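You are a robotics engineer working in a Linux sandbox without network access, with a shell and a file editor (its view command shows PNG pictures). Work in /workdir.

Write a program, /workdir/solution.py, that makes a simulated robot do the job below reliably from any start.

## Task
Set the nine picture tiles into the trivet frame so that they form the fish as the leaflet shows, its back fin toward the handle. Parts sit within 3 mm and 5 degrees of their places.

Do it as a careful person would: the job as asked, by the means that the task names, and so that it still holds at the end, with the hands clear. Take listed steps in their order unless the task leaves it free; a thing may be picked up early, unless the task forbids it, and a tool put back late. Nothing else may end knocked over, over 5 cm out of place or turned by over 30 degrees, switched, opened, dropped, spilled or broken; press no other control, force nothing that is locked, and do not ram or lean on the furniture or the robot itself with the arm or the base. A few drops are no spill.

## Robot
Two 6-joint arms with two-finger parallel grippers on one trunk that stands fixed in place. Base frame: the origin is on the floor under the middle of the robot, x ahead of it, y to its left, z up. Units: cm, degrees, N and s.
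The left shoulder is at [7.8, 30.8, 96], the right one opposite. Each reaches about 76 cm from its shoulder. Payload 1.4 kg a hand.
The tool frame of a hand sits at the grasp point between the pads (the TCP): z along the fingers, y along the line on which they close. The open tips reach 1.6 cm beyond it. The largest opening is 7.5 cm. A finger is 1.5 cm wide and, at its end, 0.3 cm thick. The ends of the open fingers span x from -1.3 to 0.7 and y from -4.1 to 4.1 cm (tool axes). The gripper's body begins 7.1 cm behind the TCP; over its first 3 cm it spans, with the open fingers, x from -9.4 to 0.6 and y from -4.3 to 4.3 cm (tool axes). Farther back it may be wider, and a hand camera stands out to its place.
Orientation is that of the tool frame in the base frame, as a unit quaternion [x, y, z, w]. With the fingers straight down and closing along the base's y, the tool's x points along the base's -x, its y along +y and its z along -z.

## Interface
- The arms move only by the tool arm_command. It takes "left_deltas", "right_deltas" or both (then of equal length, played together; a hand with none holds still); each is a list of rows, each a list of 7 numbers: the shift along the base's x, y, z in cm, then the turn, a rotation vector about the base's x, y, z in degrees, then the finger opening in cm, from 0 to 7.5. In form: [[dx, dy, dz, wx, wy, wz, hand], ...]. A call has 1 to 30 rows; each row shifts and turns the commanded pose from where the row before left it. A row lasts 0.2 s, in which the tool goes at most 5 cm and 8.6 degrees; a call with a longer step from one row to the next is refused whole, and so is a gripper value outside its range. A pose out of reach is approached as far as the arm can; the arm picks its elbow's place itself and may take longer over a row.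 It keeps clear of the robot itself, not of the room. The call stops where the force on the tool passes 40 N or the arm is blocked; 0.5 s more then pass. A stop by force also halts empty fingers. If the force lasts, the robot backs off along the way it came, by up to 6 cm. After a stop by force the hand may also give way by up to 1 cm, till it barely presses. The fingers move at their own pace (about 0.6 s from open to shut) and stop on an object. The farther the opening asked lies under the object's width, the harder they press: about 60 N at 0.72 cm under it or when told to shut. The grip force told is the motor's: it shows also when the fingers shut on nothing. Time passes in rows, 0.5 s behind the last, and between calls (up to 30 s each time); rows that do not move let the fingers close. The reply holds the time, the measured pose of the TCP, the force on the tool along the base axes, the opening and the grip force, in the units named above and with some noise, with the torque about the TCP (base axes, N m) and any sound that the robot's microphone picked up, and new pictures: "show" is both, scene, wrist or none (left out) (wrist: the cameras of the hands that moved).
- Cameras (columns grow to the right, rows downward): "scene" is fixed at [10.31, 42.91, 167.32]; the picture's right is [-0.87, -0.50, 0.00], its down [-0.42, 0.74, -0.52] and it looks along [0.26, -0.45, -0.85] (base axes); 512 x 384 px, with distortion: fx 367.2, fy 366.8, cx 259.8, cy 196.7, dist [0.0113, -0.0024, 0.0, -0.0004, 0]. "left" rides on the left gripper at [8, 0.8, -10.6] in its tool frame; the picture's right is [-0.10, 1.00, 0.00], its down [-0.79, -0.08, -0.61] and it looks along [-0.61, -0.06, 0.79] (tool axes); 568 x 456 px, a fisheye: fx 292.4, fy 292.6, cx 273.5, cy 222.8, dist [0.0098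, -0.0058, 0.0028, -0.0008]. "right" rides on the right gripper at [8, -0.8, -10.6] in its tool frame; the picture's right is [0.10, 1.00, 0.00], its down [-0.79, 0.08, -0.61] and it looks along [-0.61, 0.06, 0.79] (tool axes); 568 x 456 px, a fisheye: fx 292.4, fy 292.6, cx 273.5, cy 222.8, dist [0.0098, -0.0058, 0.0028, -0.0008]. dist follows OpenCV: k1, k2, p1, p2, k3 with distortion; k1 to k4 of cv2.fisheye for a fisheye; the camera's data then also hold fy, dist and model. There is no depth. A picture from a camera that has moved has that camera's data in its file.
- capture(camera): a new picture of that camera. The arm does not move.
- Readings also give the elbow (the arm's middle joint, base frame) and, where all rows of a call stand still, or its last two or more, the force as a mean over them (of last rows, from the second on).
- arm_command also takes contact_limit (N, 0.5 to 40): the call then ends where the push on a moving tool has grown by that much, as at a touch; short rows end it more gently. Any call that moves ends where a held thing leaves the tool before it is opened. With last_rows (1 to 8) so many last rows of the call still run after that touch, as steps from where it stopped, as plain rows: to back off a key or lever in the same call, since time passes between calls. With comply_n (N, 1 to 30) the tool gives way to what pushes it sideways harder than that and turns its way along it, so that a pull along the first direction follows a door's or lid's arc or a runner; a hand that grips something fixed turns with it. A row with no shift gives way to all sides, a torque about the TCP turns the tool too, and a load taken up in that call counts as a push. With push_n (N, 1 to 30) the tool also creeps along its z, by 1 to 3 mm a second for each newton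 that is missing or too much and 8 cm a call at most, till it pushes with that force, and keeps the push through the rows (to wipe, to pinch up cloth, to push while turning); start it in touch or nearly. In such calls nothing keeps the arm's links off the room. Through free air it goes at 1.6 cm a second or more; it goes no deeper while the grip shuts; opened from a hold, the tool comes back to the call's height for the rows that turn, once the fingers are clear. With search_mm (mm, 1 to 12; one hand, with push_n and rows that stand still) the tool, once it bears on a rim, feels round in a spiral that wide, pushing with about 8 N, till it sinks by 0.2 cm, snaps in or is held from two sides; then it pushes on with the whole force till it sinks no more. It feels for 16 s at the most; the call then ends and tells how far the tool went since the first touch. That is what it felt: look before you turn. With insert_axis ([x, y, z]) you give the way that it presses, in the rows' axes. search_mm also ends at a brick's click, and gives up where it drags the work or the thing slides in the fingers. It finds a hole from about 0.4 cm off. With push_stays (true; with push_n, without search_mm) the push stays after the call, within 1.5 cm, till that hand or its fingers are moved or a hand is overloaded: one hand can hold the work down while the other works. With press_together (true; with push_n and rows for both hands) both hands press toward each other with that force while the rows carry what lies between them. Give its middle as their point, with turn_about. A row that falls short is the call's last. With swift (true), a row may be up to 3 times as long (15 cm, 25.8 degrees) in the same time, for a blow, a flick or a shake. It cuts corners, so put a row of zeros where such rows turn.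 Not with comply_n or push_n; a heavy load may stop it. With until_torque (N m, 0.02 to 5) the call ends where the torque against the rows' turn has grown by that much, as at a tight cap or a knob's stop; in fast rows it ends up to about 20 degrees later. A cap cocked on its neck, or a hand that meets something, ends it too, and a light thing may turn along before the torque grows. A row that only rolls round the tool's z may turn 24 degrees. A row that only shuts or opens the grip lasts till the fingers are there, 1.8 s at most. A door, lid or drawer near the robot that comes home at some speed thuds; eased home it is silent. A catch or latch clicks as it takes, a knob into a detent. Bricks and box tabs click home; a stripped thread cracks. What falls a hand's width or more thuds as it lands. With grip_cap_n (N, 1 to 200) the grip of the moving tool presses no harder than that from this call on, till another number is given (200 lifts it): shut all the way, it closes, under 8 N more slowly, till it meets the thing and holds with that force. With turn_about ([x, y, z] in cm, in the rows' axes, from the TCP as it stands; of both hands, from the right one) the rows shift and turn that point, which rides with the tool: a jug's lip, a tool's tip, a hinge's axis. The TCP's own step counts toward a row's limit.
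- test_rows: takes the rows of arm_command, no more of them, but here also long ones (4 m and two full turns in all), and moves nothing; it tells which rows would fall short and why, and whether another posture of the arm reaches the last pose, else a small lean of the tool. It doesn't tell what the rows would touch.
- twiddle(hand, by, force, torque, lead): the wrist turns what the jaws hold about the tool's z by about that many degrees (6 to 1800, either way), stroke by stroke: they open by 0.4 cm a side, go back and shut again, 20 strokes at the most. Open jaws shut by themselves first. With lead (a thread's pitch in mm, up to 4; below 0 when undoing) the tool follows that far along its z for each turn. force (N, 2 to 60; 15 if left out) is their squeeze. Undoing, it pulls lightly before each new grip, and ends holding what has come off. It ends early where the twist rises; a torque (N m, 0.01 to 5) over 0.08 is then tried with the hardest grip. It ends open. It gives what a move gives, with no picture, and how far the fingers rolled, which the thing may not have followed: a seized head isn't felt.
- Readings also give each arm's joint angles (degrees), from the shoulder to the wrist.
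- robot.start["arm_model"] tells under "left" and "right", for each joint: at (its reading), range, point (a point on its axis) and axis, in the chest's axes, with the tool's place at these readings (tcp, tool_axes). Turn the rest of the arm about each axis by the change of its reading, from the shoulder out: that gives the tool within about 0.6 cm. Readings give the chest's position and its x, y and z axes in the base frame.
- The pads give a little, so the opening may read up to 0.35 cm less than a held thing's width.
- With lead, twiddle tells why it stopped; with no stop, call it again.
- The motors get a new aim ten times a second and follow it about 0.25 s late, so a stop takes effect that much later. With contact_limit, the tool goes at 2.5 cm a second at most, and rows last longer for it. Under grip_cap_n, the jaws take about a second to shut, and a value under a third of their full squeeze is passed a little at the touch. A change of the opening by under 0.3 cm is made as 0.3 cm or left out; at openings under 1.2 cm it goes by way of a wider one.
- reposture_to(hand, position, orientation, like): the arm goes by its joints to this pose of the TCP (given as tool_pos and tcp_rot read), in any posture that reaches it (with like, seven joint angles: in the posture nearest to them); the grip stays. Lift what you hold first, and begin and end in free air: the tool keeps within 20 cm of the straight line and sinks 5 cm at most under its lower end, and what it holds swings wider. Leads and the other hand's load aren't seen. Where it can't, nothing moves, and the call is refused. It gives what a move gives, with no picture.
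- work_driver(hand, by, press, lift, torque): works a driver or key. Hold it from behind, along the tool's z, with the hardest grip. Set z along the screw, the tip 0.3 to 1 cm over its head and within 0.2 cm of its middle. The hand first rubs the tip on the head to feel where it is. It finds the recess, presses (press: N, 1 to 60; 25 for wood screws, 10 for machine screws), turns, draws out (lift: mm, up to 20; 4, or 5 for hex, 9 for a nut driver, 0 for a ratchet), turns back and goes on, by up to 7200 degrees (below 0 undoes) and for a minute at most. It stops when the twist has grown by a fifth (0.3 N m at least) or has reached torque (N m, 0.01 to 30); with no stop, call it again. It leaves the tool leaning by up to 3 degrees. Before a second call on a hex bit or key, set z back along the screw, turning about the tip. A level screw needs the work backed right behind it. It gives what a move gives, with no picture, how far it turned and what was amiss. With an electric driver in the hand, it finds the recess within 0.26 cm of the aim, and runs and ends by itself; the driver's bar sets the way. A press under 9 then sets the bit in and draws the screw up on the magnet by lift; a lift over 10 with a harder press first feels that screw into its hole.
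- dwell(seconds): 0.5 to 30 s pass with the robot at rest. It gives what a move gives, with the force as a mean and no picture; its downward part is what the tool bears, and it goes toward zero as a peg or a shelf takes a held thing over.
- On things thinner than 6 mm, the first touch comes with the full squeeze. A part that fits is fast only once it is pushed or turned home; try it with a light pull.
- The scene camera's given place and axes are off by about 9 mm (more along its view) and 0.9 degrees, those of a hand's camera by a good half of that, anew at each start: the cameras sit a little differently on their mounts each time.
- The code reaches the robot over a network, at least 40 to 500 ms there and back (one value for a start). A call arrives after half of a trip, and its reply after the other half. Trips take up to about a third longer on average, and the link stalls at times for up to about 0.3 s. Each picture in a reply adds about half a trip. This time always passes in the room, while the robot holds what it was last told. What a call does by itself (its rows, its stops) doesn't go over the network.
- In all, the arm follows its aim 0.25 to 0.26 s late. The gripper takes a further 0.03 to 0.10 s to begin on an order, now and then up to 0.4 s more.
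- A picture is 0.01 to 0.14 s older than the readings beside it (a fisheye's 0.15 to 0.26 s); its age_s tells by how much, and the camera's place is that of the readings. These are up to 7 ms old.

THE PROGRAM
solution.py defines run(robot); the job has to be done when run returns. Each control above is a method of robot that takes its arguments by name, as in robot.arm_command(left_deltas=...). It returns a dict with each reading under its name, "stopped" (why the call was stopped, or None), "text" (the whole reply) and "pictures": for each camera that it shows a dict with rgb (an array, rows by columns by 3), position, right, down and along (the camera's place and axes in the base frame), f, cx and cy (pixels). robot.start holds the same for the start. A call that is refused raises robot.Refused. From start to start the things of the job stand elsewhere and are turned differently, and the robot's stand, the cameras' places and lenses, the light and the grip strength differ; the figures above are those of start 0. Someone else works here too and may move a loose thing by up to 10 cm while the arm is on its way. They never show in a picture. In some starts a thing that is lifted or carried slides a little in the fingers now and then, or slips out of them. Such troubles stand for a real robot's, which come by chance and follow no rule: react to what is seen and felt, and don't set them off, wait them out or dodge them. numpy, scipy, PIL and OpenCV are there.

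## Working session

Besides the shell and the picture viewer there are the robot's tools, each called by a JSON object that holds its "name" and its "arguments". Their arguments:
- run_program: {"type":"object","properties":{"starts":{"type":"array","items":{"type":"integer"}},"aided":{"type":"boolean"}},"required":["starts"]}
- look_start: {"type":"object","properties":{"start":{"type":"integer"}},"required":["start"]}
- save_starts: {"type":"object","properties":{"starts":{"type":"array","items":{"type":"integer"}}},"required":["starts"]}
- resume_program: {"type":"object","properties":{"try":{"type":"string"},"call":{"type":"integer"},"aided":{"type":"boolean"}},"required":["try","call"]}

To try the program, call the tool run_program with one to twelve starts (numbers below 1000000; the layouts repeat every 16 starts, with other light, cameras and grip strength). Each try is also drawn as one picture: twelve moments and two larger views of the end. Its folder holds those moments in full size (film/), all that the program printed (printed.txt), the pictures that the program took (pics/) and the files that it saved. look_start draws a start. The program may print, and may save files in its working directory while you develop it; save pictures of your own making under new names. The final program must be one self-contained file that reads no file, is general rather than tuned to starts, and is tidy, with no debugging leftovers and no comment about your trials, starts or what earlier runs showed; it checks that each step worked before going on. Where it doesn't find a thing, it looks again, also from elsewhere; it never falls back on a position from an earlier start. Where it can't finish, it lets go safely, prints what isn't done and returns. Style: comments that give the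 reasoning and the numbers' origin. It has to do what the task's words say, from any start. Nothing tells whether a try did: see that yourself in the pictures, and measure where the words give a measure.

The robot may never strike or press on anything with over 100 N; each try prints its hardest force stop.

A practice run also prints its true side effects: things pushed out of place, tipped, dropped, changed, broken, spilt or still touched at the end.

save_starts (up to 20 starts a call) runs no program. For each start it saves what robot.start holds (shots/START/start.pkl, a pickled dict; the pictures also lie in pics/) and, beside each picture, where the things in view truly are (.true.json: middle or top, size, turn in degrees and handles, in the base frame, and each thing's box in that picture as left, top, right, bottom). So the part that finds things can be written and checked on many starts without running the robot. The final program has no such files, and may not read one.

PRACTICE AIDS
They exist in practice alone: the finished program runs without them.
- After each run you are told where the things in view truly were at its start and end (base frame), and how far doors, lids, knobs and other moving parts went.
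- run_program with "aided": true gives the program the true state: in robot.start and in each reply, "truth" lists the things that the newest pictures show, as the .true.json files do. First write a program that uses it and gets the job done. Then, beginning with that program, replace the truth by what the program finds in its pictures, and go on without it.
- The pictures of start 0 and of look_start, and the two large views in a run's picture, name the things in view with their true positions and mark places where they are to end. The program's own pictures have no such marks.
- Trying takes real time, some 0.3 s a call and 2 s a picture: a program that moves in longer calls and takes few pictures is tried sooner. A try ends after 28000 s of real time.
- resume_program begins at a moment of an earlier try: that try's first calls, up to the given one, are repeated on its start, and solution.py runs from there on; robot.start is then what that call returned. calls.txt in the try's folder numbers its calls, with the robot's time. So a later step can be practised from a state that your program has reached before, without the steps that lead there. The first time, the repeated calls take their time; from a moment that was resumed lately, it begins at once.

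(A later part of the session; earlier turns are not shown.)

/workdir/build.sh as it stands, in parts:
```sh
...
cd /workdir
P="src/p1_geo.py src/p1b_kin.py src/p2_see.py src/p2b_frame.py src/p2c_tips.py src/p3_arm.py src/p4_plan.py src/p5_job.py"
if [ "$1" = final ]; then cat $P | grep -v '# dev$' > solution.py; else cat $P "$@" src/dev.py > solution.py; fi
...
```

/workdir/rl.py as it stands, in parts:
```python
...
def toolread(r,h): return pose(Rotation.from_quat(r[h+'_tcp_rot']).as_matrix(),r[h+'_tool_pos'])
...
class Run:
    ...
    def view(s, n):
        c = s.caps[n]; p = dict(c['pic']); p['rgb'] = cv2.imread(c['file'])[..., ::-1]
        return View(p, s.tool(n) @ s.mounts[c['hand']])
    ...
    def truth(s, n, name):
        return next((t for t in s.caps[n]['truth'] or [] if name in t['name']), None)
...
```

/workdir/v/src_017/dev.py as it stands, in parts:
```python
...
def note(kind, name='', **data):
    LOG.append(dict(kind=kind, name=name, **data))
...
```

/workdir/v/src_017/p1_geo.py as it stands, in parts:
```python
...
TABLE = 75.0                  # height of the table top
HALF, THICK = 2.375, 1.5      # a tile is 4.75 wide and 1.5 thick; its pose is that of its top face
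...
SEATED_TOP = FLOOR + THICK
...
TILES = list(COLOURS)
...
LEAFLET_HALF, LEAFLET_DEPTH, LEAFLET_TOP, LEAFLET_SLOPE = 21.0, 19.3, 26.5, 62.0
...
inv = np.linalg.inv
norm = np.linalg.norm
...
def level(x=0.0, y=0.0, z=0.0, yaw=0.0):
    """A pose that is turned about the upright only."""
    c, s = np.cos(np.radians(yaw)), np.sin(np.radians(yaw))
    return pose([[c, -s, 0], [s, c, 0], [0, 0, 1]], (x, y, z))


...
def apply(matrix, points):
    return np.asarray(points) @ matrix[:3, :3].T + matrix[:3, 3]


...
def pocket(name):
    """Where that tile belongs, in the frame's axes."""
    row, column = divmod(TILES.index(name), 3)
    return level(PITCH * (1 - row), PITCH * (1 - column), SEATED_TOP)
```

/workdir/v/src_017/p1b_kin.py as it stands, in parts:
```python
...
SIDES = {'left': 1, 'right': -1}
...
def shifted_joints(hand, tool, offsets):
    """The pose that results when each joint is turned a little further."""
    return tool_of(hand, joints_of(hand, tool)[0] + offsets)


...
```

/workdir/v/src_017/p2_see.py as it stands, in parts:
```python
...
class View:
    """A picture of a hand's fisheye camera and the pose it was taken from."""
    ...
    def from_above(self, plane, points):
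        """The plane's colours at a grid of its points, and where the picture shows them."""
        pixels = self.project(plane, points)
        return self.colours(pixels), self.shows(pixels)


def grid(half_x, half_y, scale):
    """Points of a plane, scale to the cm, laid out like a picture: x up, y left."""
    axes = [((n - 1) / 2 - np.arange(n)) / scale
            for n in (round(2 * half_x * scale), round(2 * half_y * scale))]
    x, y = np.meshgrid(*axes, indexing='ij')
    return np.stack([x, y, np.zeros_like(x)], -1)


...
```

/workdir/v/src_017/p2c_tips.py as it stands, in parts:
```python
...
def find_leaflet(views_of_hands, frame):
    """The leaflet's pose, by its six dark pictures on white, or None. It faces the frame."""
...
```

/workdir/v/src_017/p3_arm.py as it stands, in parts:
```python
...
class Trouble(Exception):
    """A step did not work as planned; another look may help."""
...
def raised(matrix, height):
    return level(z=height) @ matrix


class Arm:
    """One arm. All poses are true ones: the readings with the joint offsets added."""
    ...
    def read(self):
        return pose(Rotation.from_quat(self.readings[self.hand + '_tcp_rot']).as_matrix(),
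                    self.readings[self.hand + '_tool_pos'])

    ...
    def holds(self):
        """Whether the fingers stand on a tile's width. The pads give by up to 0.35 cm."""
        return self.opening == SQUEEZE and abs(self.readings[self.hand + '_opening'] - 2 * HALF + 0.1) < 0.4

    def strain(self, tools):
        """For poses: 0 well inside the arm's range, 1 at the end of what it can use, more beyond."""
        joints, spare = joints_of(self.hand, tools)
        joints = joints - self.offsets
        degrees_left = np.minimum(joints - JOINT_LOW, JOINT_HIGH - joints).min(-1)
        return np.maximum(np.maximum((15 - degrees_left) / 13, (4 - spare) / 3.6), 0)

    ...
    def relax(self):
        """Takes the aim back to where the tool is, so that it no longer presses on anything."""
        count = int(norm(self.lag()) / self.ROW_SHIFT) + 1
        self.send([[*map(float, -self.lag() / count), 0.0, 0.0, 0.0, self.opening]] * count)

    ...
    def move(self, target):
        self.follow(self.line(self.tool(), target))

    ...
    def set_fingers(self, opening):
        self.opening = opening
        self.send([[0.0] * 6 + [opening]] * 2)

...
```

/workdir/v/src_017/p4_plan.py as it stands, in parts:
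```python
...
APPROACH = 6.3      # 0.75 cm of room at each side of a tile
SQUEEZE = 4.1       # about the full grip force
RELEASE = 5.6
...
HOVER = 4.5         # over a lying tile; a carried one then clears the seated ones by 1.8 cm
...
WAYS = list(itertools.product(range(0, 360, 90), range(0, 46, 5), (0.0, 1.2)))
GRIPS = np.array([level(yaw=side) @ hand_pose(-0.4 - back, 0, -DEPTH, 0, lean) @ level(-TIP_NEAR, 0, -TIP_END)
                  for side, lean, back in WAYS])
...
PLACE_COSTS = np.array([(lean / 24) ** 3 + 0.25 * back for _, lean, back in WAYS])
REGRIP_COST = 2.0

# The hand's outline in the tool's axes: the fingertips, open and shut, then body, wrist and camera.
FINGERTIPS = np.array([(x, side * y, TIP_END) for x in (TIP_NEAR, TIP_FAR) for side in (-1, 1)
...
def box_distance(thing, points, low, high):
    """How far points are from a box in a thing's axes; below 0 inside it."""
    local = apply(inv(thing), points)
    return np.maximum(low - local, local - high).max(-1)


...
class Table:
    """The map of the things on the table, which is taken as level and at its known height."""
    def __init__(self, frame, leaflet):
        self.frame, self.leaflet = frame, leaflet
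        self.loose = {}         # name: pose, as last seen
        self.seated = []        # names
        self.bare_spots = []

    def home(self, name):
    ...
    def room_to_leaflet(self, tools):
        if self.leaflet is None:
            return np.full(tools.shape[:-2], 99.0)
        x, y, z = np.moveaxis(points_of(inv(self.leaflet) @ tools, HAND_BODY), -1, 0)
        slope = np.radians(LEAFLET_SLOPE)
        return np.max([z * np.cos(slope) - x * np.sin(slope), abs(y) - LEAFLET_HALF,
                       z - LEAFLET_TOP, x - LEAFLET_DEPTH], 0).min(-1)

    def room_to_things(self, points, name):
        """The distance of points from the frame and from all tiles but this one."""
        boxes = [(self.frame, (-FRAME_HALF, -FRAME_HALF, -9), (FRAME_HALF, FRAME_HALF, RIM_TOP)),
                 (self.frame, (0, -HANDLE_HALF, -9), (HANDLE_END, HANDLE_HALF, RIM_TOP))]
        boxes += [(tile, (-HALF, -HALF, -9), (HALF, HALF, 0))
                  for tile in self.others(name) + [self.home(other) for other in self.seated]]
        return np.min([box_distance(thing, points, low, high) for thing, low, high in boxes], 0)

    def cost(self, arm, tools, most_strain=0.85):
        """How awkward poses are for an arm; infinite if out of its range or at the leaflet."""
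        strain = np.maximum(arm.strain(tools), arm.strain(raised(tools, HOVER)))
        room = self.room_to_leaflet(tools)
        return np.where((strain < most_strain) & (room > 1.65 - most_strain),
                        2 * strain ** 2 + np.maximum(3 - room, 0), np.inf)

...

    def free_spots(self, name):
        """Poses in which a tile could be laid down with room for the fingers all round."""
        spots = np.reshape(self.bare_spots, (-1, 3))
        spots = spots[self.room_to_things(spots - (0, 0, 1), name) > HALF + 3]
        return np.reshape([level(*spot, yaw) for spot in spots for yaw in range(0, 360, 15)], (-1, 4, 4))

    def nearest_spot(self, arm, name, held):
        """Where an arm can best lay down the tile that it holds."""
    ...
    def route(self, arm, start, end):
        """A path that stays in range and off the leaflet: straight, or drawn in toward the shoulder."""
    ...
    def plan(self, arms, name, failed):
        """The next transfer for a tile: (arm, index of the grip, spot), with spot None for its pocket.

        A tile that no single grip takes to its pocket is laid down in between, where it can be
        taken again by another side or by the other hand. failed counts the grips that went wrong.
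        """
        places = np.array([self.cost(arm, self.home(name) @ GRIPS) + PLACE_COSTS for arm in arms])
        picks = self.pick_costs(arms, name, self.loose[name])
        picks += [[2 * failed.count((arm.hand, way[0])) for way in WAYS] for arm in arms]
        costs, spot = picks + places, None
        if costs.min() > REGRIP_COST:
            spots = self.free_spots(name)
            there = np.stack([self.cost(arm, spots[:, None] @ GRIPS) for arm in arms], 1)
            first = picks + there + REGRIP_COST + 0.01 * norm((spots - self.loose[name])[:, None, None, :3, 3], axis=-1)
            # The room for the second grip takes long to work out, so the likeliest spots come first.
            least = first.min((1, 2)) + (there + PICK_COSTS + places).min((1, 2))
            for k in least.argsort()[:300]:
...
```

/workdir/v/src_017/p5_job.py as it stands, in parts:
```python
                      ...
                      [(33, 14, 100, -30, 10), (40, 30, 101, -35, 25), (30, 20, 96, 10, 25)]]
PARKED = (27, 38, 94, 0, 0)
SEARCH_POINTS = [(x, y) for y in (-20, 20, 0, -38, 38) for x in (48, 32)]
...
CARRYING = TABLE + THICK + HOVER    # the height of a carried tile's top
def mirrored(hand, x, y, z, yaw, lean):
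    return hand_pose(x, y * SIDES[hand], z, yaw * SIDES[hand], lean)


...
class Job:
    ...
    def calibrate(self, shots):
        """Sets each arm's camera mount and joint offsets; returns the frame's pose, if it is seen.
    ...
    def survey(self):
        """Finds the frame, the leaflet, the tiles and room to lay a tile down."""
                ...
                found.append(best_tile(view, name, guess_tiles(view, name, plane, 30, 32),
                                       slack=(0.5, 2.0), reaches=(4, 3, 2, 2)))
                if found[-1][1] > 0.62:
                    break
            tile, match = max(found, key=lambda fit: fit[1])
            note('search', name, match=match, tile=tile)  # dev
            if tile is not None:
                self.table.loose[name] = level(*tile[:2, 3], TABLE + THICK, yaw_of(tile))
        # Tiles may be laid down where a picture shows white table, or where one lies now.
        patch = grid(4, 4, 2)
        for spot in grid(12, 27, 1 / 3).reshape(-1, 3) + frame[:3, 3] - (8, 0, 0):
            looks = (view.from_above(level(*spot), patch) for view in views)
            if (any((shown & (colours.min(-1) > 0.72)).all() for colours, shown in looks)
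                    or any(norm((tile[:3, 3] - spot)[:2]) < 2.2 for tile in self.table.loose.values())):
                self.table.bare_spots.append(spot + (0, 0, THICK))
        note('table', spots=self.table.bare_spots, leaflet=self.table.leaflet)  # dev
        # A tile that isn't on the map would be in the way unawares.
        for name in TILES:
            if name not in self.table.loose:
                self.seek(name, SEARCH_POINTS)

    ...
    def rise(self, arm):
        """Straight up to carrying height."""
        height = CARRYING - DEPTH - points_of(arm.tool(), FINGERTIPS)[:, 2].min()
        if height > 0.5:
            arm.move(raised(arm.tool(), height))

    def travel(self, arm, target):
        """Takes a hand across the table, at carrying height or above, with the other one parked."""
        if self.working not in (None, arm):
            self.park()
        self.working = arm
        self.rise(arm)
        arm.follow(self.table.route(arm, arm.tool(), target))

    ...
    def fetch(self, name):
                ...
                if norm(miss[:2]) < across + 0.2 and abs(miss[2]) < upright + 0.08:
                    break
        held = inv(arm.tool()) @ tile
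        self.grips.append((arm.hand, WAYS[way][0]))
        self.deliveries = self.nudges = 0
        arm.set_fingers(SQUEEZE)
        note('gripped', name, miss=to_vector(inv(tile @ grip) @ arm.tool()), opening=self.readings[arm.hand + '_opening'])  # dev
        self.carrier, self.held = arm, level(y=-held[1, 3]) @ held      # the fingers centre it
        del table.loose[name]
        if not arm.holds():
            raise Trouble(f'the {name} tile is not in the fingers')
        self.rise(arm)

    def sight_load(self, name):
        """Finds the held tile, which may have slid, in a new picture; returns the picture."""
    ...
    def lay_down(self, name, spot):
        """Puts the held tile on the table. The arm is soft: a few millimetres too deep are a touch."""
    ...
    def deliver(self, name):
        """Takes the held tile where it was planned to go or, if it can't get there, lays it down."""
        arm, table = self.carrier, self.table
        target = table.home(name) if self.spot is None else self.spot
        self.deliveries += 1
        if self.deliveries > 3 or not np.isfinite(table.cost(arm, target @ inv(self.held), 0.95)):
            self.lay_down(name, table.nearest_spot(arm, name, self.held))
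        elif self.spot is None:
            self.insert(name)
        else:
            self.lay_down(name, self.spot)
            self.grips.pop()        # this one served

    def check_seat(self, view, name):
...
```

```bash
cd /workdir && python - <<'EOF'
p='src/p5_job.py'; s=open(p).read()
s=s.replace('''        del table.loose[name]
        if not arm.holds():
            raise Trouble(f'the {name} tile is not in the fingers')
        self.rise(arm)
''','''        del table.loose[name]
        if arm.holds():
            self.rise(arm)
        if not arm.holds():
            raise Trouble(f'the {name} tile is not in the fingers')
''')
open(p,'w').write(s)
p='src/p4_plan.py'; s=open(p).read()
s=s.replace("picks += [[2 * failed.count((arm.hand, way[0])) for way in WAYS] for arm in arms]","picks += [[0.5 * failed.count((arm.hand, way[0])) ** 2 for way in WAYS] for arm in arms]")
open(p,'w').write(s)
EOF
cat > src/x_drop.py <<'EOF'

# dev: drop tiles over the frame
DROP = {'teal': (-2.6, -2.6, 30), 'yellow': (0, 2.4, 15), 'blue': (-1, -4.3, 20), 'pink': (5.2, -2.0, 25), 'orange': (-5.22, 0, 0), 'green': (1.5, 1.5, 30), 'purple': (-6.5, 0, 10), 'red': (1.2, 0, 25), 'grey': (0, 1.5, 0)}
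_insert = Job.insert
def insert(self, name):
    if name not in DROP: return _insert(self, name)
    x, y, yaw = DROP.pop(name); arm = self.carrier
    opts = [self.table.frame @ raised(pocket(name), CARRYING - TABLE - SEATED_TOP) @ level(x, y, 0, k * yaw) @ inv(self.held) for k in (1, -1, 0)]
    self.travel(arm, next((o for o in opts if arm.strain(o) < 0.9), opts[-1]))
    arm.set_fingers(RELEASE); arm.set_fingers(SQUEEZE)
    note('dropped', name)
    raise Trouble('dropped for a test')
Job.insert = insert
EOF
./build.sh src/x_drop.py
```

```text
1474 solution.py
```

{"name": "run_program", "arguments": {"starts": [4], "aided": true}}

```text
start 4: the program ran to its end; ended at 213 s after 88 calls; force stops 0; side effects: tv teal is still touched; picture: runs/018_start4/film.png
truly, at the start (base frame, cm): teal picture tile middle [51.1, -17.2, 75.7], turned 0.0 degrees; yellow picture tile middle [47.8, 31.3, 75.7], turned -24.0 degrees; blue picture tile middle [21.8, 27.2, 75.7], turned -44.0 degrees; pink picture tile middle [34.2, -17.0, 75.7], turned -106.0 degrees; orange picture tile middle [36.9, 27.7, 75.7], turned -170.0 degrees; green picture tile middle [46.3, -6.1, 75.7], turned 82.0 degrees; purple picture tile middle [23.5, -10.2, 75.7], turned -98.0 degrees; red picture tile middle [43.3, 39.5, 75.7], turned -161.0 degrees; grey picture tile middle [31.6, -2.8, 75.7], turned -9.0 degrees; trivet frame middle [37.8, 12.0, 75.8], turned -90.0 degrees; leaflet middle [63.6, 12.3, 88.3], turned -87.0 degrees
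truly, at the end (base frame, cm): teal picture tile middle [26.9, -37.9, 92.0], turned -89.0 degrees; yellow picture tile middle [47.8, 31.3, 75.7], turned -24.0 degrees; blue picture tile middle [21.8, 27.2, 75.7], turned -44.0 degrees; pink picture tile middle [34.2, -17.0, 75.7], turned -106.0 degrees; orange picture tile middle [36.9, 27.7, 75.7], turned -170.0 degrees; green picture tile middle [46.3, -6.1, 75.7], turned 82.0 degrees; purple picture tile middle [23.5, -10.2, 75.7], turned -98.0 degrees; red picture tile middle [43.3, 39.5, 75.7], turned -161.0 degrees; grey picture tile middle [31.6, -2.8, 75.7], turned -9.0 degrees; mould yoke middle [38.0, 67.0, 77.3], turned 0.0 degrees; plaster mould half middle [47.1, 67.0, 80.2], turned 90.0 degrees; trivet frame middle [37.8, 12.0, 75.8], turned -90.0 degrees; spares box back clip middle [66.9, 47.0, 83.6], turned to 0.0 degrees (shut 0.0, open 120.0)
truly, parts that move: spares box back clip turns from 0 (shut) to 120 (open) degrees: 0 at the start, 0 to 0 on the way, 0 at the end
Setting the teal tile: the right hand was stopped: out of reach.
Setting the teal tile: the right hand was stopped: out of reach.
Setting the teal tile: the right hand was stopped: out of reach.
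Setting the teal tile: there is no room to lay the teal tile down.
Setting the teal tile: there is no room to lay the teal tile down.
Setting the teal tile: there is no room to lay the teal tile down.
Setting the teal tile: there is no room to lay the teal tile down.
Setting the teal tile: there is no room to lay the teal tile down.
Setting the teal tile: there is no room to lay the teal tile down.
Setting the teal tile: there is no room to lay the teal tile down.
Setting the teal tile: there is no room to lay the teal tile down.
Setting the teal tile: there is no room to lay the teal tile down.
Setting the teal tile: there is no room to lay the teal tile down.
Setting the teal tile: there is no room to lay the teal tile down.
Setting the teal tile: there is no room to lay the teal tile down.
Stopped: the teal tile could not be set.
Stopped: there is no room to lay the teal tile down.
Not set in the frame: teal, yellow, blue, pink, orange, green, purple, red, grey.
```

```bash
cd /workdir && python show.py runs/018_start4 14 90 | grep -v "tile=None" | cut -c1-250 | head -70; python - <<'EOF'
from rl import *
R=Run('runs/018_start4')
print([e['reply']['text'][-600:] for e in R.L if e['kind']=='call' and 'as far as' in e['reply']['text']][:1])
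print([len(e['spots']) for e in R.L if e['kind']=='table'], R.offsets)
EOF
```

```text
14 r t13.6 4 [ 12.06   1.22   0.01   0.63 -25.23   0.38] 7.5 -> [ 38.85 -25.74  98.18] op 7.5 0.1 F [-1.  -0.1 -0.2] 
16 capture right cpu1.7
17 r t16.1 4 [-0.85 11.75 -1.19  0.54 -7.03 21.52] 7.5 -> [ 38.27 -14.03  97.02] op 7.5 0.1 F [-2.5 -1.6 -1.3] 
19 capture right cpu1.7
20 r t19.3 8 [-11.24 -23.97  -2.94  -5.89  31.52 -21.84] 7.5 -> [ 26.87 -37.93  93.89] op 7.5 0.1 F [-2.   0.3 -0.4] 
    calibrated  offsets={'left': array([ 1.63, -0.22, -0.25,  2.6 , -0.05,  0.68]), 'right': array([ 0.2 ,  0.03,  0.29, -0.93,  1.31,  0.2 ])} frame=[35.82 12.93 75.    0.87]
    search teal match=0.68 tile=[ 51.41 -16.26  76.27  90.34]
    search yellow match=0.88 tile=[47.22 32.61 76.57 67.01]
    search blue match=0.8 tile=[20.88 27.89 76.82 46.99]
    search pink match=0.73 tile=[ 34.21 -16.25  76.3  -15.48]
    search orange match=0.89 tile=[ 36.03  28.67  76.51 -79.52]
    search green match=0.67 tile=[ 46.46  -5.    76.16 171.8 ]
    search purple match=0.92 tile=[23.6  -9.35 75.98 -7.17]
    search red match=0.8 tile=[ 42.42  40.55  76.86 -70.39]
    search grey match=0.79 tile=[31.99 -2.21 76.54 81.93]
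    table  leaflet=[54.09 13.8  75.    1.5 ]
    plan teal hand=right way=(0, 45, 1.2) spot=[26.32 35.43 76.5  75.  ]
21 r t46.9 17 [ 24.41  18.88 -12.06  28.24 -27.22  89.49] 6.3 -> [ 51.35 -19.51  81.91] op 6.3 0.1 F [-6.9  1.3  0.4] 
23 capture right cpu25.4
    tile teal match=0.79 tile=[ 51.28 -16.16  76.37  90.34] expected=[ 51.41 -16.26  76.5   90.34]
24 r t48.8 1 [-0.21  0.48 -2.76  0.32  0.48  0.26] 6.3 -> [ 51.22 -19.08  79.16] op 6.3 0.2 F [ 1.4 -1.3  0.7] 
26 capture right cpu25.5
    tile teal match=0.7 tile=[ 51.23 -16.05  76.33  90.59] expected=[ 51.28 -16.16  76.37  90.34]
27 r t50.7 1 [-0.07  0.12 -1.64 -0.25 -0.2   0.05] 6.3 -> [ 51.18 -18.79  77.68] op 6.3 0.1 F [-3.7  0.2  0.1] 
28 r t51.5 1 [-0.04 -0.03 -0.37 -0.21 -0.02 -0.02] 6.3 -> [ 51.21 -18.66  77.42] op 6.3 0.1 F [-4.1 -0.2  0.9] 
29 r t52.2 1 [-0.06 -0.13 -0.19  0.12  0.06 -0.05] 6.3 -> [ 51.13 -18.74  77.26] op 6.3 0.0 F [ 0.4 -0.5  0.8] 
30 r t53.0 1 [-0.   -0.07 -0.07  0.15 -0.02 -0.02] 6.3 -> [ 51.16 -18.78  77.13] op 6.3 0.2 F [ 0.1 -0.7  1.1] 
32 capture right cpu25.6
    tile teal match=0.66 tile=[ 51.17 -16.03  76.33  90.46] expected=[ 51.23 -16.05  76.33  90.59]
33 r t55.8 2 [0. 0. 0. 0. 0. 0.] 4.1 -> [ 51.12 -18.8   77.02] op 4.7 50.8 F [1.4 0.1 1.1] 
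    gripped teal miss=[ 0.08 -0.06  0.1  -0.15 -0.01  0.09] opening=4.7
34 r t56.8 2 [-0.02 -0.    4.82 -0.    0.    0.  ] 4.1 -> [ 50.93 -18.83  81.11] op 4.7 51.0 F [-0.9  0.3 -1.2] 
35 r t57.5 1 [-0.   -0.    0.78 -0.    0.    0.  ] 4.1 -> [ 50.81 -18.8   81.71] op 4.7 51.2 F [-0.8  0.5 -2.1] 
36 r t61.4 17 [-24.55  51.69   0.15   0.16  -2.73 -16.33] 4.1 -> [27.09 32.1  82.49] op 4.69 51.3 F [ 0.6 -3.4  0.1] 
37 r t62.2 2 [-0.83  0.81 -5.23  1.44  0.61  0.87] 4.1 -> [26.89 32.32 82.28] op 4.69 51.0 F [ 0.7 -1.7 -0.5] 
38 r t67.0 21 [ -0.27 -70.67  11.94 -23.29  33.61 -75.06] 4.1 -> [ 25.92 -37.73  93.99] op 4.69 51.2 F [-3.   1.5 -3.5] 
39 l t69.7 11 [ 0.48 -3.54 -0.66 -1.92 -2.63 78.23] 7.5 -> [27.48 34.46 93.3 ] op 7.5 0.0 F [0.6 0.  1.5] 
41 capture left cpu25.8
    tile blue match=0.96 tile=[20.69 27.98 76.31 46.06] expected=[26.39 32.72 76.5   0.  ]
    frame  expected=[35.82 12.93 75.    0.87] agree=67 found=67
    tile orange match=0.94 tile=[ 35.86  28.75  76.12 -79.61] expected=[26.39 32.72 76.5   0.  ]
    tile red match=0.62 tile=[ 42.61  40.93  75.66 -68.74] expected=[26.39 32.72 76.5   0.  ]
42 l t78.4 11 [  0.67   3.29   0.35   3.74   1.27 -79.9 ] 7.5 -> [28.19 37.81 93.6 ] op 7.5 0.1 F [0.2 0.6 0.6] 
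43 r t83.1 21 [  0.22  70.58 -12.13  23.78 -32.97  74.94] 4.1 -> [26.86 32.54 82.09] op 4.69 51.0 F [ -2.8 -10.4   0.7] 
44 r t83.9 2 [-0.6   0.37 -4.83  1.13 -0.26  0.94] 4.1 -> [26.89 32.55 82.16] op 4.69 51.6 F [ 0.1 -3.5  0. ] 
45 r t88.6 21 [ -0.27 -70.9   12.06 -23.76  33.1  -74.36] 4.1 -> [ 26.01 -38.04  94.03] op 4.69 51.3 F [-0.9  0.9 -1.2] 
46 l t91.4 11 [-0.6  -3.05 -0.36 -3.58 -1.08 79.79] 7.5 -> [27.63 34.82 93.25] op 7.5 0.1 F [1.5 0.5 0.6] 
48 capture left cpu30.7
    tile blue match=0.94 tile=[20.68 27.99 76.31 46.21] expected=[26.39 32.95 76.5   0.  ]
    frame  expected=[35.   13.07 75.    0.68] agree=63 found=63
    tile orange match=0.95 tile=[ 35.84  28.8   76.12 -79.38] expected=[26.39 32.95 76.5   0.  ]
    tile red match=0.67 tile=[ 42.31  40.82  76.   -69.05] expected=[26.39 32.95 76.5   0.  ]
49 l t100.8 11 [  0.51   2.92   0.41   3.41   0.95 -79.75] 7.5 -> [28.11 37.72 93.69] op 7.5 0.1 F [1.  0.  0.8] 
50 r t105.5 21 [  0.23  70.9  -12.19  23.63 -33.01  74.34] 4.1 -> [26.32 32.33 81.8 ] op 4.69 51.1 F [-2.8 -9.9 -1.3] 
51 r t106.4 2 [-0.06  0.58 -4.54  1.25 -0.67  1.04] 4.1 -> [26.4  32.45 81.94] op 4.69 51.0 F [ 2.7  6.2 -0.8] 
52 r t111.1 21 [  0.22 -70.8   12.28 -24.1   33.12 -74.27] 4.1 -> [ 26.38 -37.86  94.15] op 4.69 51.2 F [-1.7  1.5 -2.9] 
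53 l t113.3 8 [ -0.21  -8.14  -0.48   0.93   1.01 -60.34] 7.5 -> [28.   29.47 93.13] op 7.5 0.0 F [0.2 0.5 1.2] 
55 capture left cpu36.2
    tile blue match=0.97 tile=[20.85 27.79 76.72 46.6 ] expected=[25.89 32.84 76.5   0.  ]
    tile orange match=0.59 tile=[ 36.01  28.42  76.4  -79.82] expected=[25.89 32.84 76.5   0.  ]
    tile red match=0.87 tile=[ 42.08  40.32  76.73 -70.61] expected=[25.89 32.84 76.5   0.  ]
56 l t122.7 18 [  0.38   2.87   0.14  -3.32  -0.72 139.64] 7.5 -> [28.33 32.29 93.34] op 7.5 0.0 F [ 0.3  0.8 -2. ] 
58 capture left cpu40.3
    tile blue match=0.94 tile=[20.68 28.   76.46 46.97] expected=[26.98 30.23 76.5   0.  ]
    tile orange match=0.95 tile=[ 35.85  28.8   76.23 -79.44] expected=[26.98 30.23 76.5   0.  ]
59 l t133.2 20 [   0.49   -2.94   -0.07    4.84    0.21 -159.31] 7.5 -> [28.83 29.54 93.26] op 7.5 0.0 F [-1.7  1.3 -0.7] 
61 capture left cpu45.2
    tile blue match=0.85 tile=[20.86 27.87 76.83 46.03] expected=[27.41 32.67 76.5   0.  ]
    tile orange match=0.93 tile=[ 35.96  28.48  76.39 -79.54] expected=[27.41 32.67 76.5   0.  ]
    tile red match=0.93 tile=[ 42.13  40.39  76.59 -70.98] expected=[27.41 32.67 76.5   0.  ]
["2.39]\nright_tool_pos: [26.89, 32.32, 82.28]\nright_tcp_rot: [-0.56, 0.742, 0.207, 0.305]\nright_ft_force: [0.7, -1.7, -0.5]\nright_wrist_torque: [0.13, 0.0, 0.0]\nright_opening: 4.69\nright_grip_force: 51.0\nright_joint angles: [71.7, 73.1, 0.0, 32.8, 30.9, 90.3, -2.5]\nright_elbow: [14.58, -4.09, 103.71]\nright hand out of reach, approached as far as the arm can: row 1 (row 1: the arm would meet the other arm; short by 2.3 cm and 1.0 degrees)\nright joints allow a turn about the tool's z of: [0.0, -50.0]\nchest position: [0.02, 0.01, 96.0]\nchest axes: [[1.0, 0.0, 0.0], [0.0, 1.0, 0.0], [0.0, 0.0, 1.0]]"]
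[19] {'left': array([ 1.63, -0.22, -0.25,  2.6 , -0.05,  0.68]), 'right': array([ 0.2 ,  0.03,  0.29, -0.93,  1.31,  0.2 ])}
```

View /workdir/runs/018_start4/film.png

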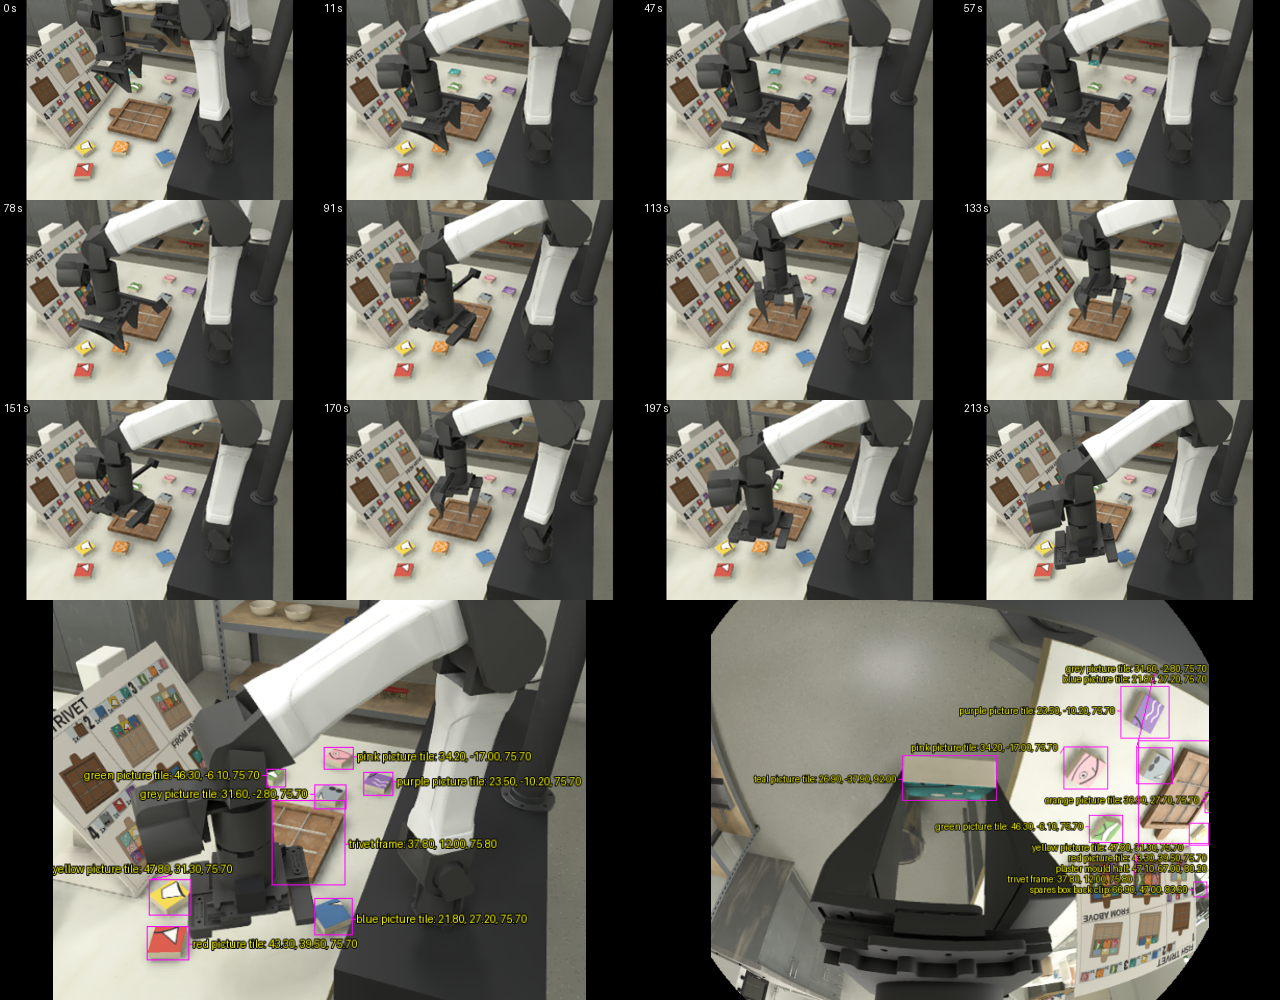

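```bash
cd /workdir && cat t14.py lib.py data.py; python - <<'EOF'
import pickle, numpy as np
L=pickle.load(open('/workdir/runs/008_start4/log.pkl','rb'))
print(type(L), len(L))
for e in L: print(type(e), list(e.keys())[:30] if isinstance(e,dict) else len(e))
EOF
ls shots | head -30; ls runs/008_start4/pics
```

```text
from lib import *
import time
for f in('src/p3_arm.py','src/p4_plan.py'): exec(compile(open(f).read(),f,'exec'))
r=survey(0)[2]
for h in SIDES: assert abs(shifted_joints(h,tool(r,h),0)-tool(r,h)).max()<1e-6
for s in range(16):
    L=survey(s); T=truth(s,L); c=T['trivet frame']['centre']; F=level(c[0]-1.8,c[1],75)
    lf=level(*T['leaflet']['centre'][:2],75,T['leaflet']['yaw']+90)@level(-9.65) if 'leaflet' in T else F@level(21.9,0.9,0,-5)
    tb=Table(F,lf); arms=[Arm(h,None,dict(L[0])) for h in SIDES]
    tb.loose={n:tpose(T[n+' picture tile']) for n in TILES}
    tb.bare_spots=[(x,y,76.5) for x in np.arange(max(c[0]-18,24),c[0]+8,3) for y in np.arange(c[1]-27,c[1]+30,3)]
    line=''; t0=time.time()
    for n in TILES:
        line+=' '+n[:2]+':'
        for k in range(4):
            try:
                arm,g,spot=tb.plan(arms,n,[]); w=WAYS[g]
                line+=f'{arm.hand[0]}{w[1]}{"b" if w[2] else ""}({tb.dbg:.1f})'
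                tb.route(arm,raised(tb.loose[n]@GRIPS[g],HOVER),raised((spot if spot is not None else F@pocket(n)@level(z=-1.0))@GRIPS[g],HOVER))
            except Trouble as e: line+='!!'+str(e); break
            if spot is None: break
            tb.loose[n]=spot; line+='>'
        del tb.loose[n]; tb.seated.append(n)
    print(s,line,round(time.time()-t0,1))
import glob
for _f in sorted(glob.glob('/workdir/src/p[12]*.py')): exec(compile(open(_f).read(),_f,'exec'))
from data import *
def cam(p): return pose(Rotation.from_matrix(np.column_stack([p['right'],p['down'],p['along']])).as_matrix(),p['position'])
def mkview(p): return View(p,cam(p))
def wrap(a): return (a+180)%360-180
def tpose(t): return level(*t['centre'][:2],t['foot_top_z'][1],t['yaw']+90)
def tool(r,h): return pose(Rotation.from_quat(r[h+'_tcp_rot']).as_matrix(),r[h+'_tool_pos'])
import pickle,json,glob,numpy as np
np.set_printoptions(suppress=True,linewidth=200,precision=2)
def sdir(s): return f'runs/00{8 if s<8 else 9}_start{s}'
def survey(s): return pickle.load(open(sdir(s)+'/log.pkl','rb'))
def truth(s,L=None):
    T={}
    for r in (L or survey(s)):
        for t in r['truth']: T.setdefault(t['name'],t)
    return T
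<class 'list'> 3
<class 'dict'> ['stopped', 'text', 't', 'left_tool_pos', 'left_tcp_rot', 'left_ft_force', 'left_mean force', 'left_wrist_torque', 'left_opening', 'left_grip_force', 'left_joint angles', 'left_elbow', 'right_tool_pos', 'right_tcp_rot', 'right_ft_force', 'right_mean force', 'right_wrist_torque', 'right_opening', 'right_grip_force', 'right_joint angles', 'right_elbow', "left joints allow a turn about the tool's z of", "right joints allow a turn about the tool's z of", 'chest position', 'chest axes', 'truth', 'pictures']
<class 'dict'> ['stopped', 'text', 't', 'left_tool_pos', 'left_tcp_rot', 'left_ft_force', 'left_mean force', 'left_wrist_torque', 'left_opening', 'left_grip_force', 'left_joint angles', 'left_elbow', 'right_tool_pos', 'right_tcp_rot', 'right_ft_force', 'right_mean force', 'right_wrist_torque', 'right_opening', 'right_grip_force', 'right_joint angles', 'right_elbow', "left joints allow a turn about the tool's z of", "right joints allow a turn about the tool's z of", 'chest position', 'chest axes', 'truth', 'pictures']
<class 'dict'> ['stopped', 'text', 't', 'left_tool_pos', 'left_tcp_rot', 'left_ft_force', 'left_mean force', 'left_wrist_torque', 'left_opening', 'left_grip_force', 'left_joint angles', 'left_elbow', 'right_tool_pos', 'right_tcp_rot', 'right_ft_force', 'right_mean force', 'right_wrist_torque', 'right_opening', 'right_grip_force', 'right_joint angles', 'right_elbow', "left joints allow a turn about the tool's z of", "right joints allow a turn about the tool's z of", 'chest position', 'chest axes', 'truth', 'pictures']
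0
1
10
11
12
13
14
15
2
3
4
5
6
7
8
9
000_left.json
000_left.png
000_right.json
000_right.png
000_scene.json
000_scene.png
001_left.json
001_left.png
001_right.json
001_right.png
001_scene.json
001_scene.png
002_left.json
002_left.png
002_right.json
002_right.png
003_left.json
003_left.png
003_right.json
003_right.png
```

```bash
cd /workdir && python - <<'EOF'
p='src/p5_job.py'; s=open(p).read()
a=s.index("        # Tiles may be laid down where a picture"); b=s.index("        note('table'")
s=s[:a]+"        self.table.find_spots(views)\n"+s[b:]
s=s.replace("note('table', spots=self.table.bare_spots,","note('table', spots=self.table.spots,")
s=s.replace("PARKED = (27, 38, 94, 0, 0)","PARKED = (21, 47, 97, 20, 0)")
s=s.replace('''        if self.deliveries > 3 or not np.isfinite(table.cost(arm, target @ inv(self.held), 0.95)):
            self.lay_down(name, table.nearest_spot(arm, name, self.held))
        elif self.spot is None:
            self.insert(name)
        else:
            self.lay_down(name, self.spot)
            self.grips.pop()        # this one served
''','''        if (self.deliveries > (3 if self.spot is None else 1)
                or not np.isfinite(table.cost(arm, target @ inv(self.held), 0.95))):
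            self.lay_down(name, table.nearest_spot(arm, name, self.held))
        elif self.spot is None:
            self.insert(name)
        else:
            self.lay_down(name, self.spot)
            self.grips.pop()        # this one served
''')
s=s.replace('''        arm = self.carrier
        self.travel(arm, raised(spot, HOVER) @ inv(self.held))
        arm.move(raised(spot, -0.1) @ inv(self.held))
        arm.relax()
        self.table.loose[name] = spot
''','''        arm, table = self.carrier, self.table
        try:
            self.travel(arm, raised(spot, HOVER) @ inv(self.held))
            arm.move(raised(spot, -0.1) @ inv(self.held))
        except Trouble:
            if self.carrier.holds():
                table.spots = table.spots[norm(table.spots - spot[:3, 3], axis=1) > HALF]
            raise
        arm.relax()
        table.loose[name] = spot
''')
open(p,'w').write(s)

p='src/p4_plan.py'; s=open(p).read()
s=s.replace("        self.bare_spots = []\n","        self.spots = None       # where a tile's top may be when it is laid down in between\n")
s=s.replace('''    def free_spots(self, name):
        """Poses in which a tile could be laid down with room for the fingers all round."""
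        spots = np.reshape(self.bare_spots, (-1, 3))
        spots = spots[self.room_to_things(spots - (0, 0, 1), name) > HALF + 3]
''','''    def find_spots(self, views):
        """Notes the places with 4 cm of table all round: white in most pictures, or under known things."""
        points = apply(level(*self.frame[:3, 3]), grid(22, 40, 1))
        votes = sum(shown * np.where(colours.min(-1) > 0.72, 1.0, -0.7)
                    for colours, shown in (view.from_above(np.eye(4), points) for view in views))
        table = (votes > 0) | (self.room_to_things(points, None) < 2)
        if self.leaflet is not None:
            table &= box_distance(self.leaflet, points, (0, -LEAFLET_HALF, -9), (99, LEAFLET_HALF, 9)) > 1
        room = cv2.distanceTransform(np.pad(table, 1).astype(np.uint8), cv2.DIST_L2, 5)[1:-1, 1:-1]
        self.find_spots.__func__.dbg = votes, table  # dev
        self.spots = points[::2, ::2][room[::2, ::2] > 4] + (0, 0, THICK)

    def free_spots(self, name):
        """Poses in which a tile could be laid down with room for the fingers all round."""
        spots = self.spots[self.room_to_things(self.spots - (0, 0, 1), name) > APPROACH / 2 + 1.4]
''')
s=s.replace('''        """How awkward poses are for an arm; infinite if out of its range or at the leaflet."""
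        strain = np.maximum(arm.strain(tools), arm.strain(raised(tools, HOVER)))
        room = self.room_to_leaflet(tools)
        return np.where((strain < most_strain) & (room > 1.65 - most_strain),
''','''        """How awkward poses are for an arm; infinite if out of range, at the leaflet or the other arm."""
        strain = np.maximum(arm.strain(tools), arm.strain(raised(tools, HOVER)))
        room = np.minimum(self.room_to_leaflet(tools), FAR_SIDE + SIDES[arm.hand] * tools[..., 1, 3])
        return np.where((strain < most_strain) & (room > 1.65 - most_strain),
''')
s=s.replace("REGRIP_COST = 2.0\n","REGRIP_COST = 2.0\nFAR_SIDE = 28.0     # how far a hand may reach across the middle and stay clear of the parked one\n")
open(p,'w').write(s)
EOF
cat > t29.py <<'EOF'
# real surveys of all 16 layouts -> tables (cached), with a map picture
from rl import *
from data import *
import sys, time
out={}; ims=[]
for s in range(16):
    L=survey(s)
    job=Job(type('R',(),dict(start=dict(L[0]),Refused=Exception))())
    shots={arm:[(r['pictures'][arm.hand],toolread(r,arm.hand)) for r in L] for arm in job.arms}
    frame=job.calibrate(shots)
    left,right=[[View(p,shifted_joints(a.hand,rd,a.offsets)@a.mount) for p,rd in shots[a]] for a in job.arms]
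    tb=Table(frame,find_leaflet([left,right],frame)); T=truth(s,L)
    c=T['trivet frame']['centre']; shift=frame@inv(level(c[0]-1.8,c[1],75))
    tb.loose={n:shift@level(*T[n+' picture tile']['centre'][:2],76.5,T[n+' picture tile']['yaw']+90) for n in TILES}
    tb.find_spots(left+right); votes,mask=Table.find_spots.dbg
    out[s]=(frame,tb.leaflet,tb.loose,tb.spots,{a.hand:a.offsets for a in job.arms})
    pts=apply(level(*frame[:3,3]),grid(26,44,4))
    im=np.median([np.where(sh[...,None],c,0.5) for c,sh in (v.from_above(np.eye(4),pts) for v in (left+right)[:6])],0)
    im=np.clip(im[...,::-1]*220,0,255).astype(np.uint8).copy()
    free=tb.free_spots('teal')[::24,:3,3]
    for P,col in ((tb.spots,(0,0,255)),(free,(0,160,0))):
        for p in P: cv2.circle(im,(int((44-(p[1]-frame[1,3]))*4),int((26-(p[0]-frame[0,3]))*4)),2,col,-1)
    cv2.putText(im,str(s),(4,16),0,0.6,(255,0,0),2); ims.append(im)
    print(s,frame[:2,3],len(tb.spots),len(free))
pickle.dump(out,open('v/tables.pkl','wb'))
cv2.imwrite('v/a.png',np.vstack([np.hstack(ims[i:i+4]) for i in range(0,16,4)]))
EOF
export OMP_NUM_THREADS=1 OPENBLAS_NUM_THREADS=1; python t29.py
```

```text
0 [45.78 -8.3 ] 544 166
1 [40.83 -3.45] 535 106
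2 [48.02 -7.18] 521 154
3 [45.29 -2.2 ] 533 166
4 [35.93 13.09] 506 121
5 [46.36  2.47] 542 150
6 [46.17  2.39] 561 138
7 [46.8  -7.18] 540 146
8 [52.44 -1.41] 476 94
9 [45.83  8.05] 553 130
10 [41.93 -7.84] 523 94
11 [40.98  7.93] 564 125
12 [41.   -3.54] 536 138
13 [52.06 -3.27] 531 155
14 [40.41  6.72] 512 167
15 [46.07 -3.34] 534 134
```

View /workdir/v/a.png

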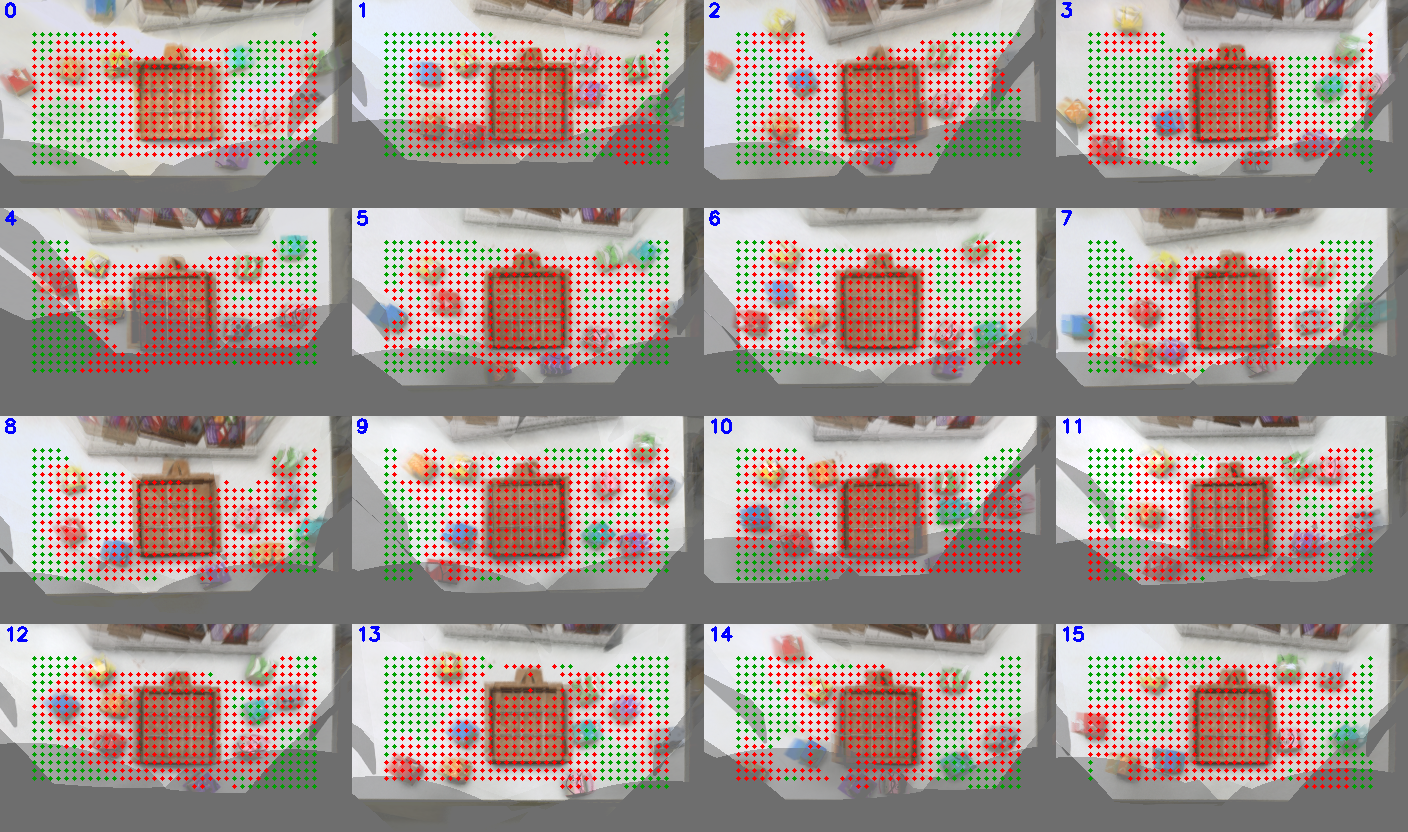

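```bash
cd /workdir && sed -i 's|points = apply(level(\*self.frame\[:3, 3\]), grid(22, 40, 1))|points = apply(level(*self.frame[:3, 3]) @ level(2), grid(20, 38, 1))|' src/p4_plan.py && export OMP_NUM_THREADS=1 OPENBLAS_NUM_THREADS=1 && python t29.py >/dev/null && cat > t14.py <<'EOF'
from rl import *
from data import *
import time, sys
TB=pickle.load(open('v/tables.pkl','rb'))
for s in ([int(a) for a in sys.argv[1:]] or range(16)):
    F,lf,loose,spots,offs=TB[s]
    tb=Table(F,lf); arms=[Arm(h,None,dict(survey(s)[0])) for h in SIDES]
    for a in arms: a.offsets=offs[a.hand]
    tb.loose=dict(loose); tb.spots=spots
    line=''; t0=time.time(); prev=None
    for n in TILES:
        line+=' '+n[:2]+':'
        for k in range(4):
            try:
                arm,g,spot=tb.plan(arms,n,[]); w=WAYS[g]
                line+=f'{arm.hand[0]}{w[1]}{"b" if w[2] else ""}({tb.dbg:.1f})'
                a,b=raised(tb.loose[n]@GRIPS[g],HOVER),raised((spot if spot is not None else F@pocket(n)@level(z=-1.0))@GRIPS[g],HOVER)
                P=mirrored(arm.hand,*PARKED)
                tb.route(arm,prev[1] if prev and prev[0] is arm else P,a); tb.route(arm,a,b); tb.route(arm,b,P); prev=arm,b
            except Trouble as e: line+='!!'+str(e); break
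            if spot is None: break
            tb.loose[n]=spot; line+='>'
        del tb.loose[n]; tb.seated.append(n)
    print(s,line,round(time.time()-t0,1),flush=True)
EOF
(python t14.py 0 1 2 3 4 5 6 7 > v/p1.txt &  python t14.py 8 9 10 11 12 13 14 15 > v/p2.txt; wait); cat v/p1.txt v/p2.txt
```

```text
0  te:r20(1.5) ye:l25(3.2)>r15(0.4) bl:l45b(4.6)>r5(0.1) pi:r0(2.2)>r10(0.2) or:l0(2.2)>r0(0.0) gr:r15(0.4) pu:r0(2.0)>r0(0.0) re:l15(0.9) gr:r0(0.5) 92.1
1  te:r15(0.8) ye:l20(0.9) bl:l25(2.7) pi:r5(2.1)>r5(0.1) or:l10(0.2) gr:r0(0.0) pu:r0(0.0) re:l0(0.3) gr:r0(0.0) 11.5
2  te:r25(1.7) ye:l40(4.5)>r20(0.9) bl:l15(2.5)>r0(0.2) pi:r0(2.4)>r15(0.4) or:l0(2.2)>r5(0.1) gr:r20(2.5)>r0(0.0) pu:r5(0.0) re:l20(1.0) gr:r0(0.4) 78.1
3  te:r25(2.0) ye:l35(4.3)>r20(0.9) bl:r25(1.7) pi:r15(0.8) or:l15(0.5) gr:r20(2.4)>r0(0.0) pu:r5(0.1) re:l5(0.1) gr:r0(2.1)>r0(0.0) 78.9
4  te:r0(2.2)>l0(0.0) ye:l0(0.0) bl:l0(0.0) pi:l25(1.7) or:l0(0.0) gr:r10(2.1)>l0(0.0) pu:l0(0.0) re:l0(0.0) gr:l0(0.0) 16.0
5  te:r25(3.5)>l15(0.5) ye:l20(1.1) bl:l25(2.5) pi:r0(2.1)>l0(0.1) or:l10(0.2) gr:r25(2.8)>r10(0.2) pu:l0(0.0) re:l0(0.0) gr:r0(0.0) 24.2
6  te:r25(3.4)>l15(0.4) ye:l25(3.0) bl:l25(2.4) pi:r25(2.8)>l0(0.0) or:l10(0.2) gr:r30(3.0)>r10(0.2) pu:l15(0.6) re:l0(0.0) gr:r0(0.0) 36.1
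7  te:r25(2.4) ye:l30(4.0)>r15(0.6) bl:l30(3.5)>r0(0.0) pi:r10(0.4) or:r25(2.9)>r5(0.0) gr:r0(0.0) pu:r5(0.1) re:l20(0.9) gr:r0(0.0) 36.7
8  te:r40(6.9)>l30(3.0) ye:l35b(5.8) bl:l0(4.4)>r25(2.4) pi:r20(3.9)>l20(1.1) or:r25(1.7) gr:r35(3.8)>r0(0.6) pu:l10(1.5) re:l20(0.9) gr:r15(0.6) 69.4
9  te:l20(0.9) ye:l15(0.8) bl:l20(1.0) pi:r15(2.4)>l0(0.0) or:l20(0.9) gr:r25b(2.8) pu:r0(2.1)>l0(0.0) re:l0(0.0) gr:r5(2.2)>r10(0.2) 56.8
10  te:r10(0.4) ye:l10(2.4)>r5(0.0) bl:l0(2.2)>r0(0.0) pi:r0(0.0) or:l20(1.0) gr:r0(0.0) pu:r0(0.0) re:l10(0.2) gr:r0(0.0) 14.2
11  te:r0(2.2)>l0(0.0) ye:l10(2.1)>l0(0.0) bl:l10(0.2) pi:r25(2.2) or:l0(0.0) gr:r20(2.5)>r10(0.2) pu:r0(2.0)>l0(0.0) re:l0(0.0) gr:r0(0.0) 82.9
12  te:r15(0.7) ye:l15(2.6)>r10(0.2) bl:l0(2.2)>r0(0.0) pi:r5(0.1) or:l10(0.2) gr:r20(2.4)>r0(0.0) pu:l0(0.0) re:l0(0.0) gr:r0(0.0) 50.7
13  te:r0(6.7)>l35(4.6) ye:l40(6.8)>r30(3.0) bl:r35(5.3)>r25(1.8) pi:r25(2.4) or:r25(2.4) gr:r25(1.7) pu:r15(3.1)>r20(0.9) re:l20(1.0) gr:r0(0.0) 54.8
14  te:l0(0.0) ye:l5(0.6) bl:l10(0.2) pi:l0(0.5) or:l0(0.0) gr:r10(0.3) pu:l0(0.0) re:l20(0.9) gr:r0(0.0) 0.2
15  te:r30(3.3) ye:l25(3.9)>r20(0.9) bl:r20(0.9) pi:r15(0.8) or:l20(0.9) gr:r25(1.7) pu:r5(0.1) re:l10(0.2) gr:r20(0.9) 8.3
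```

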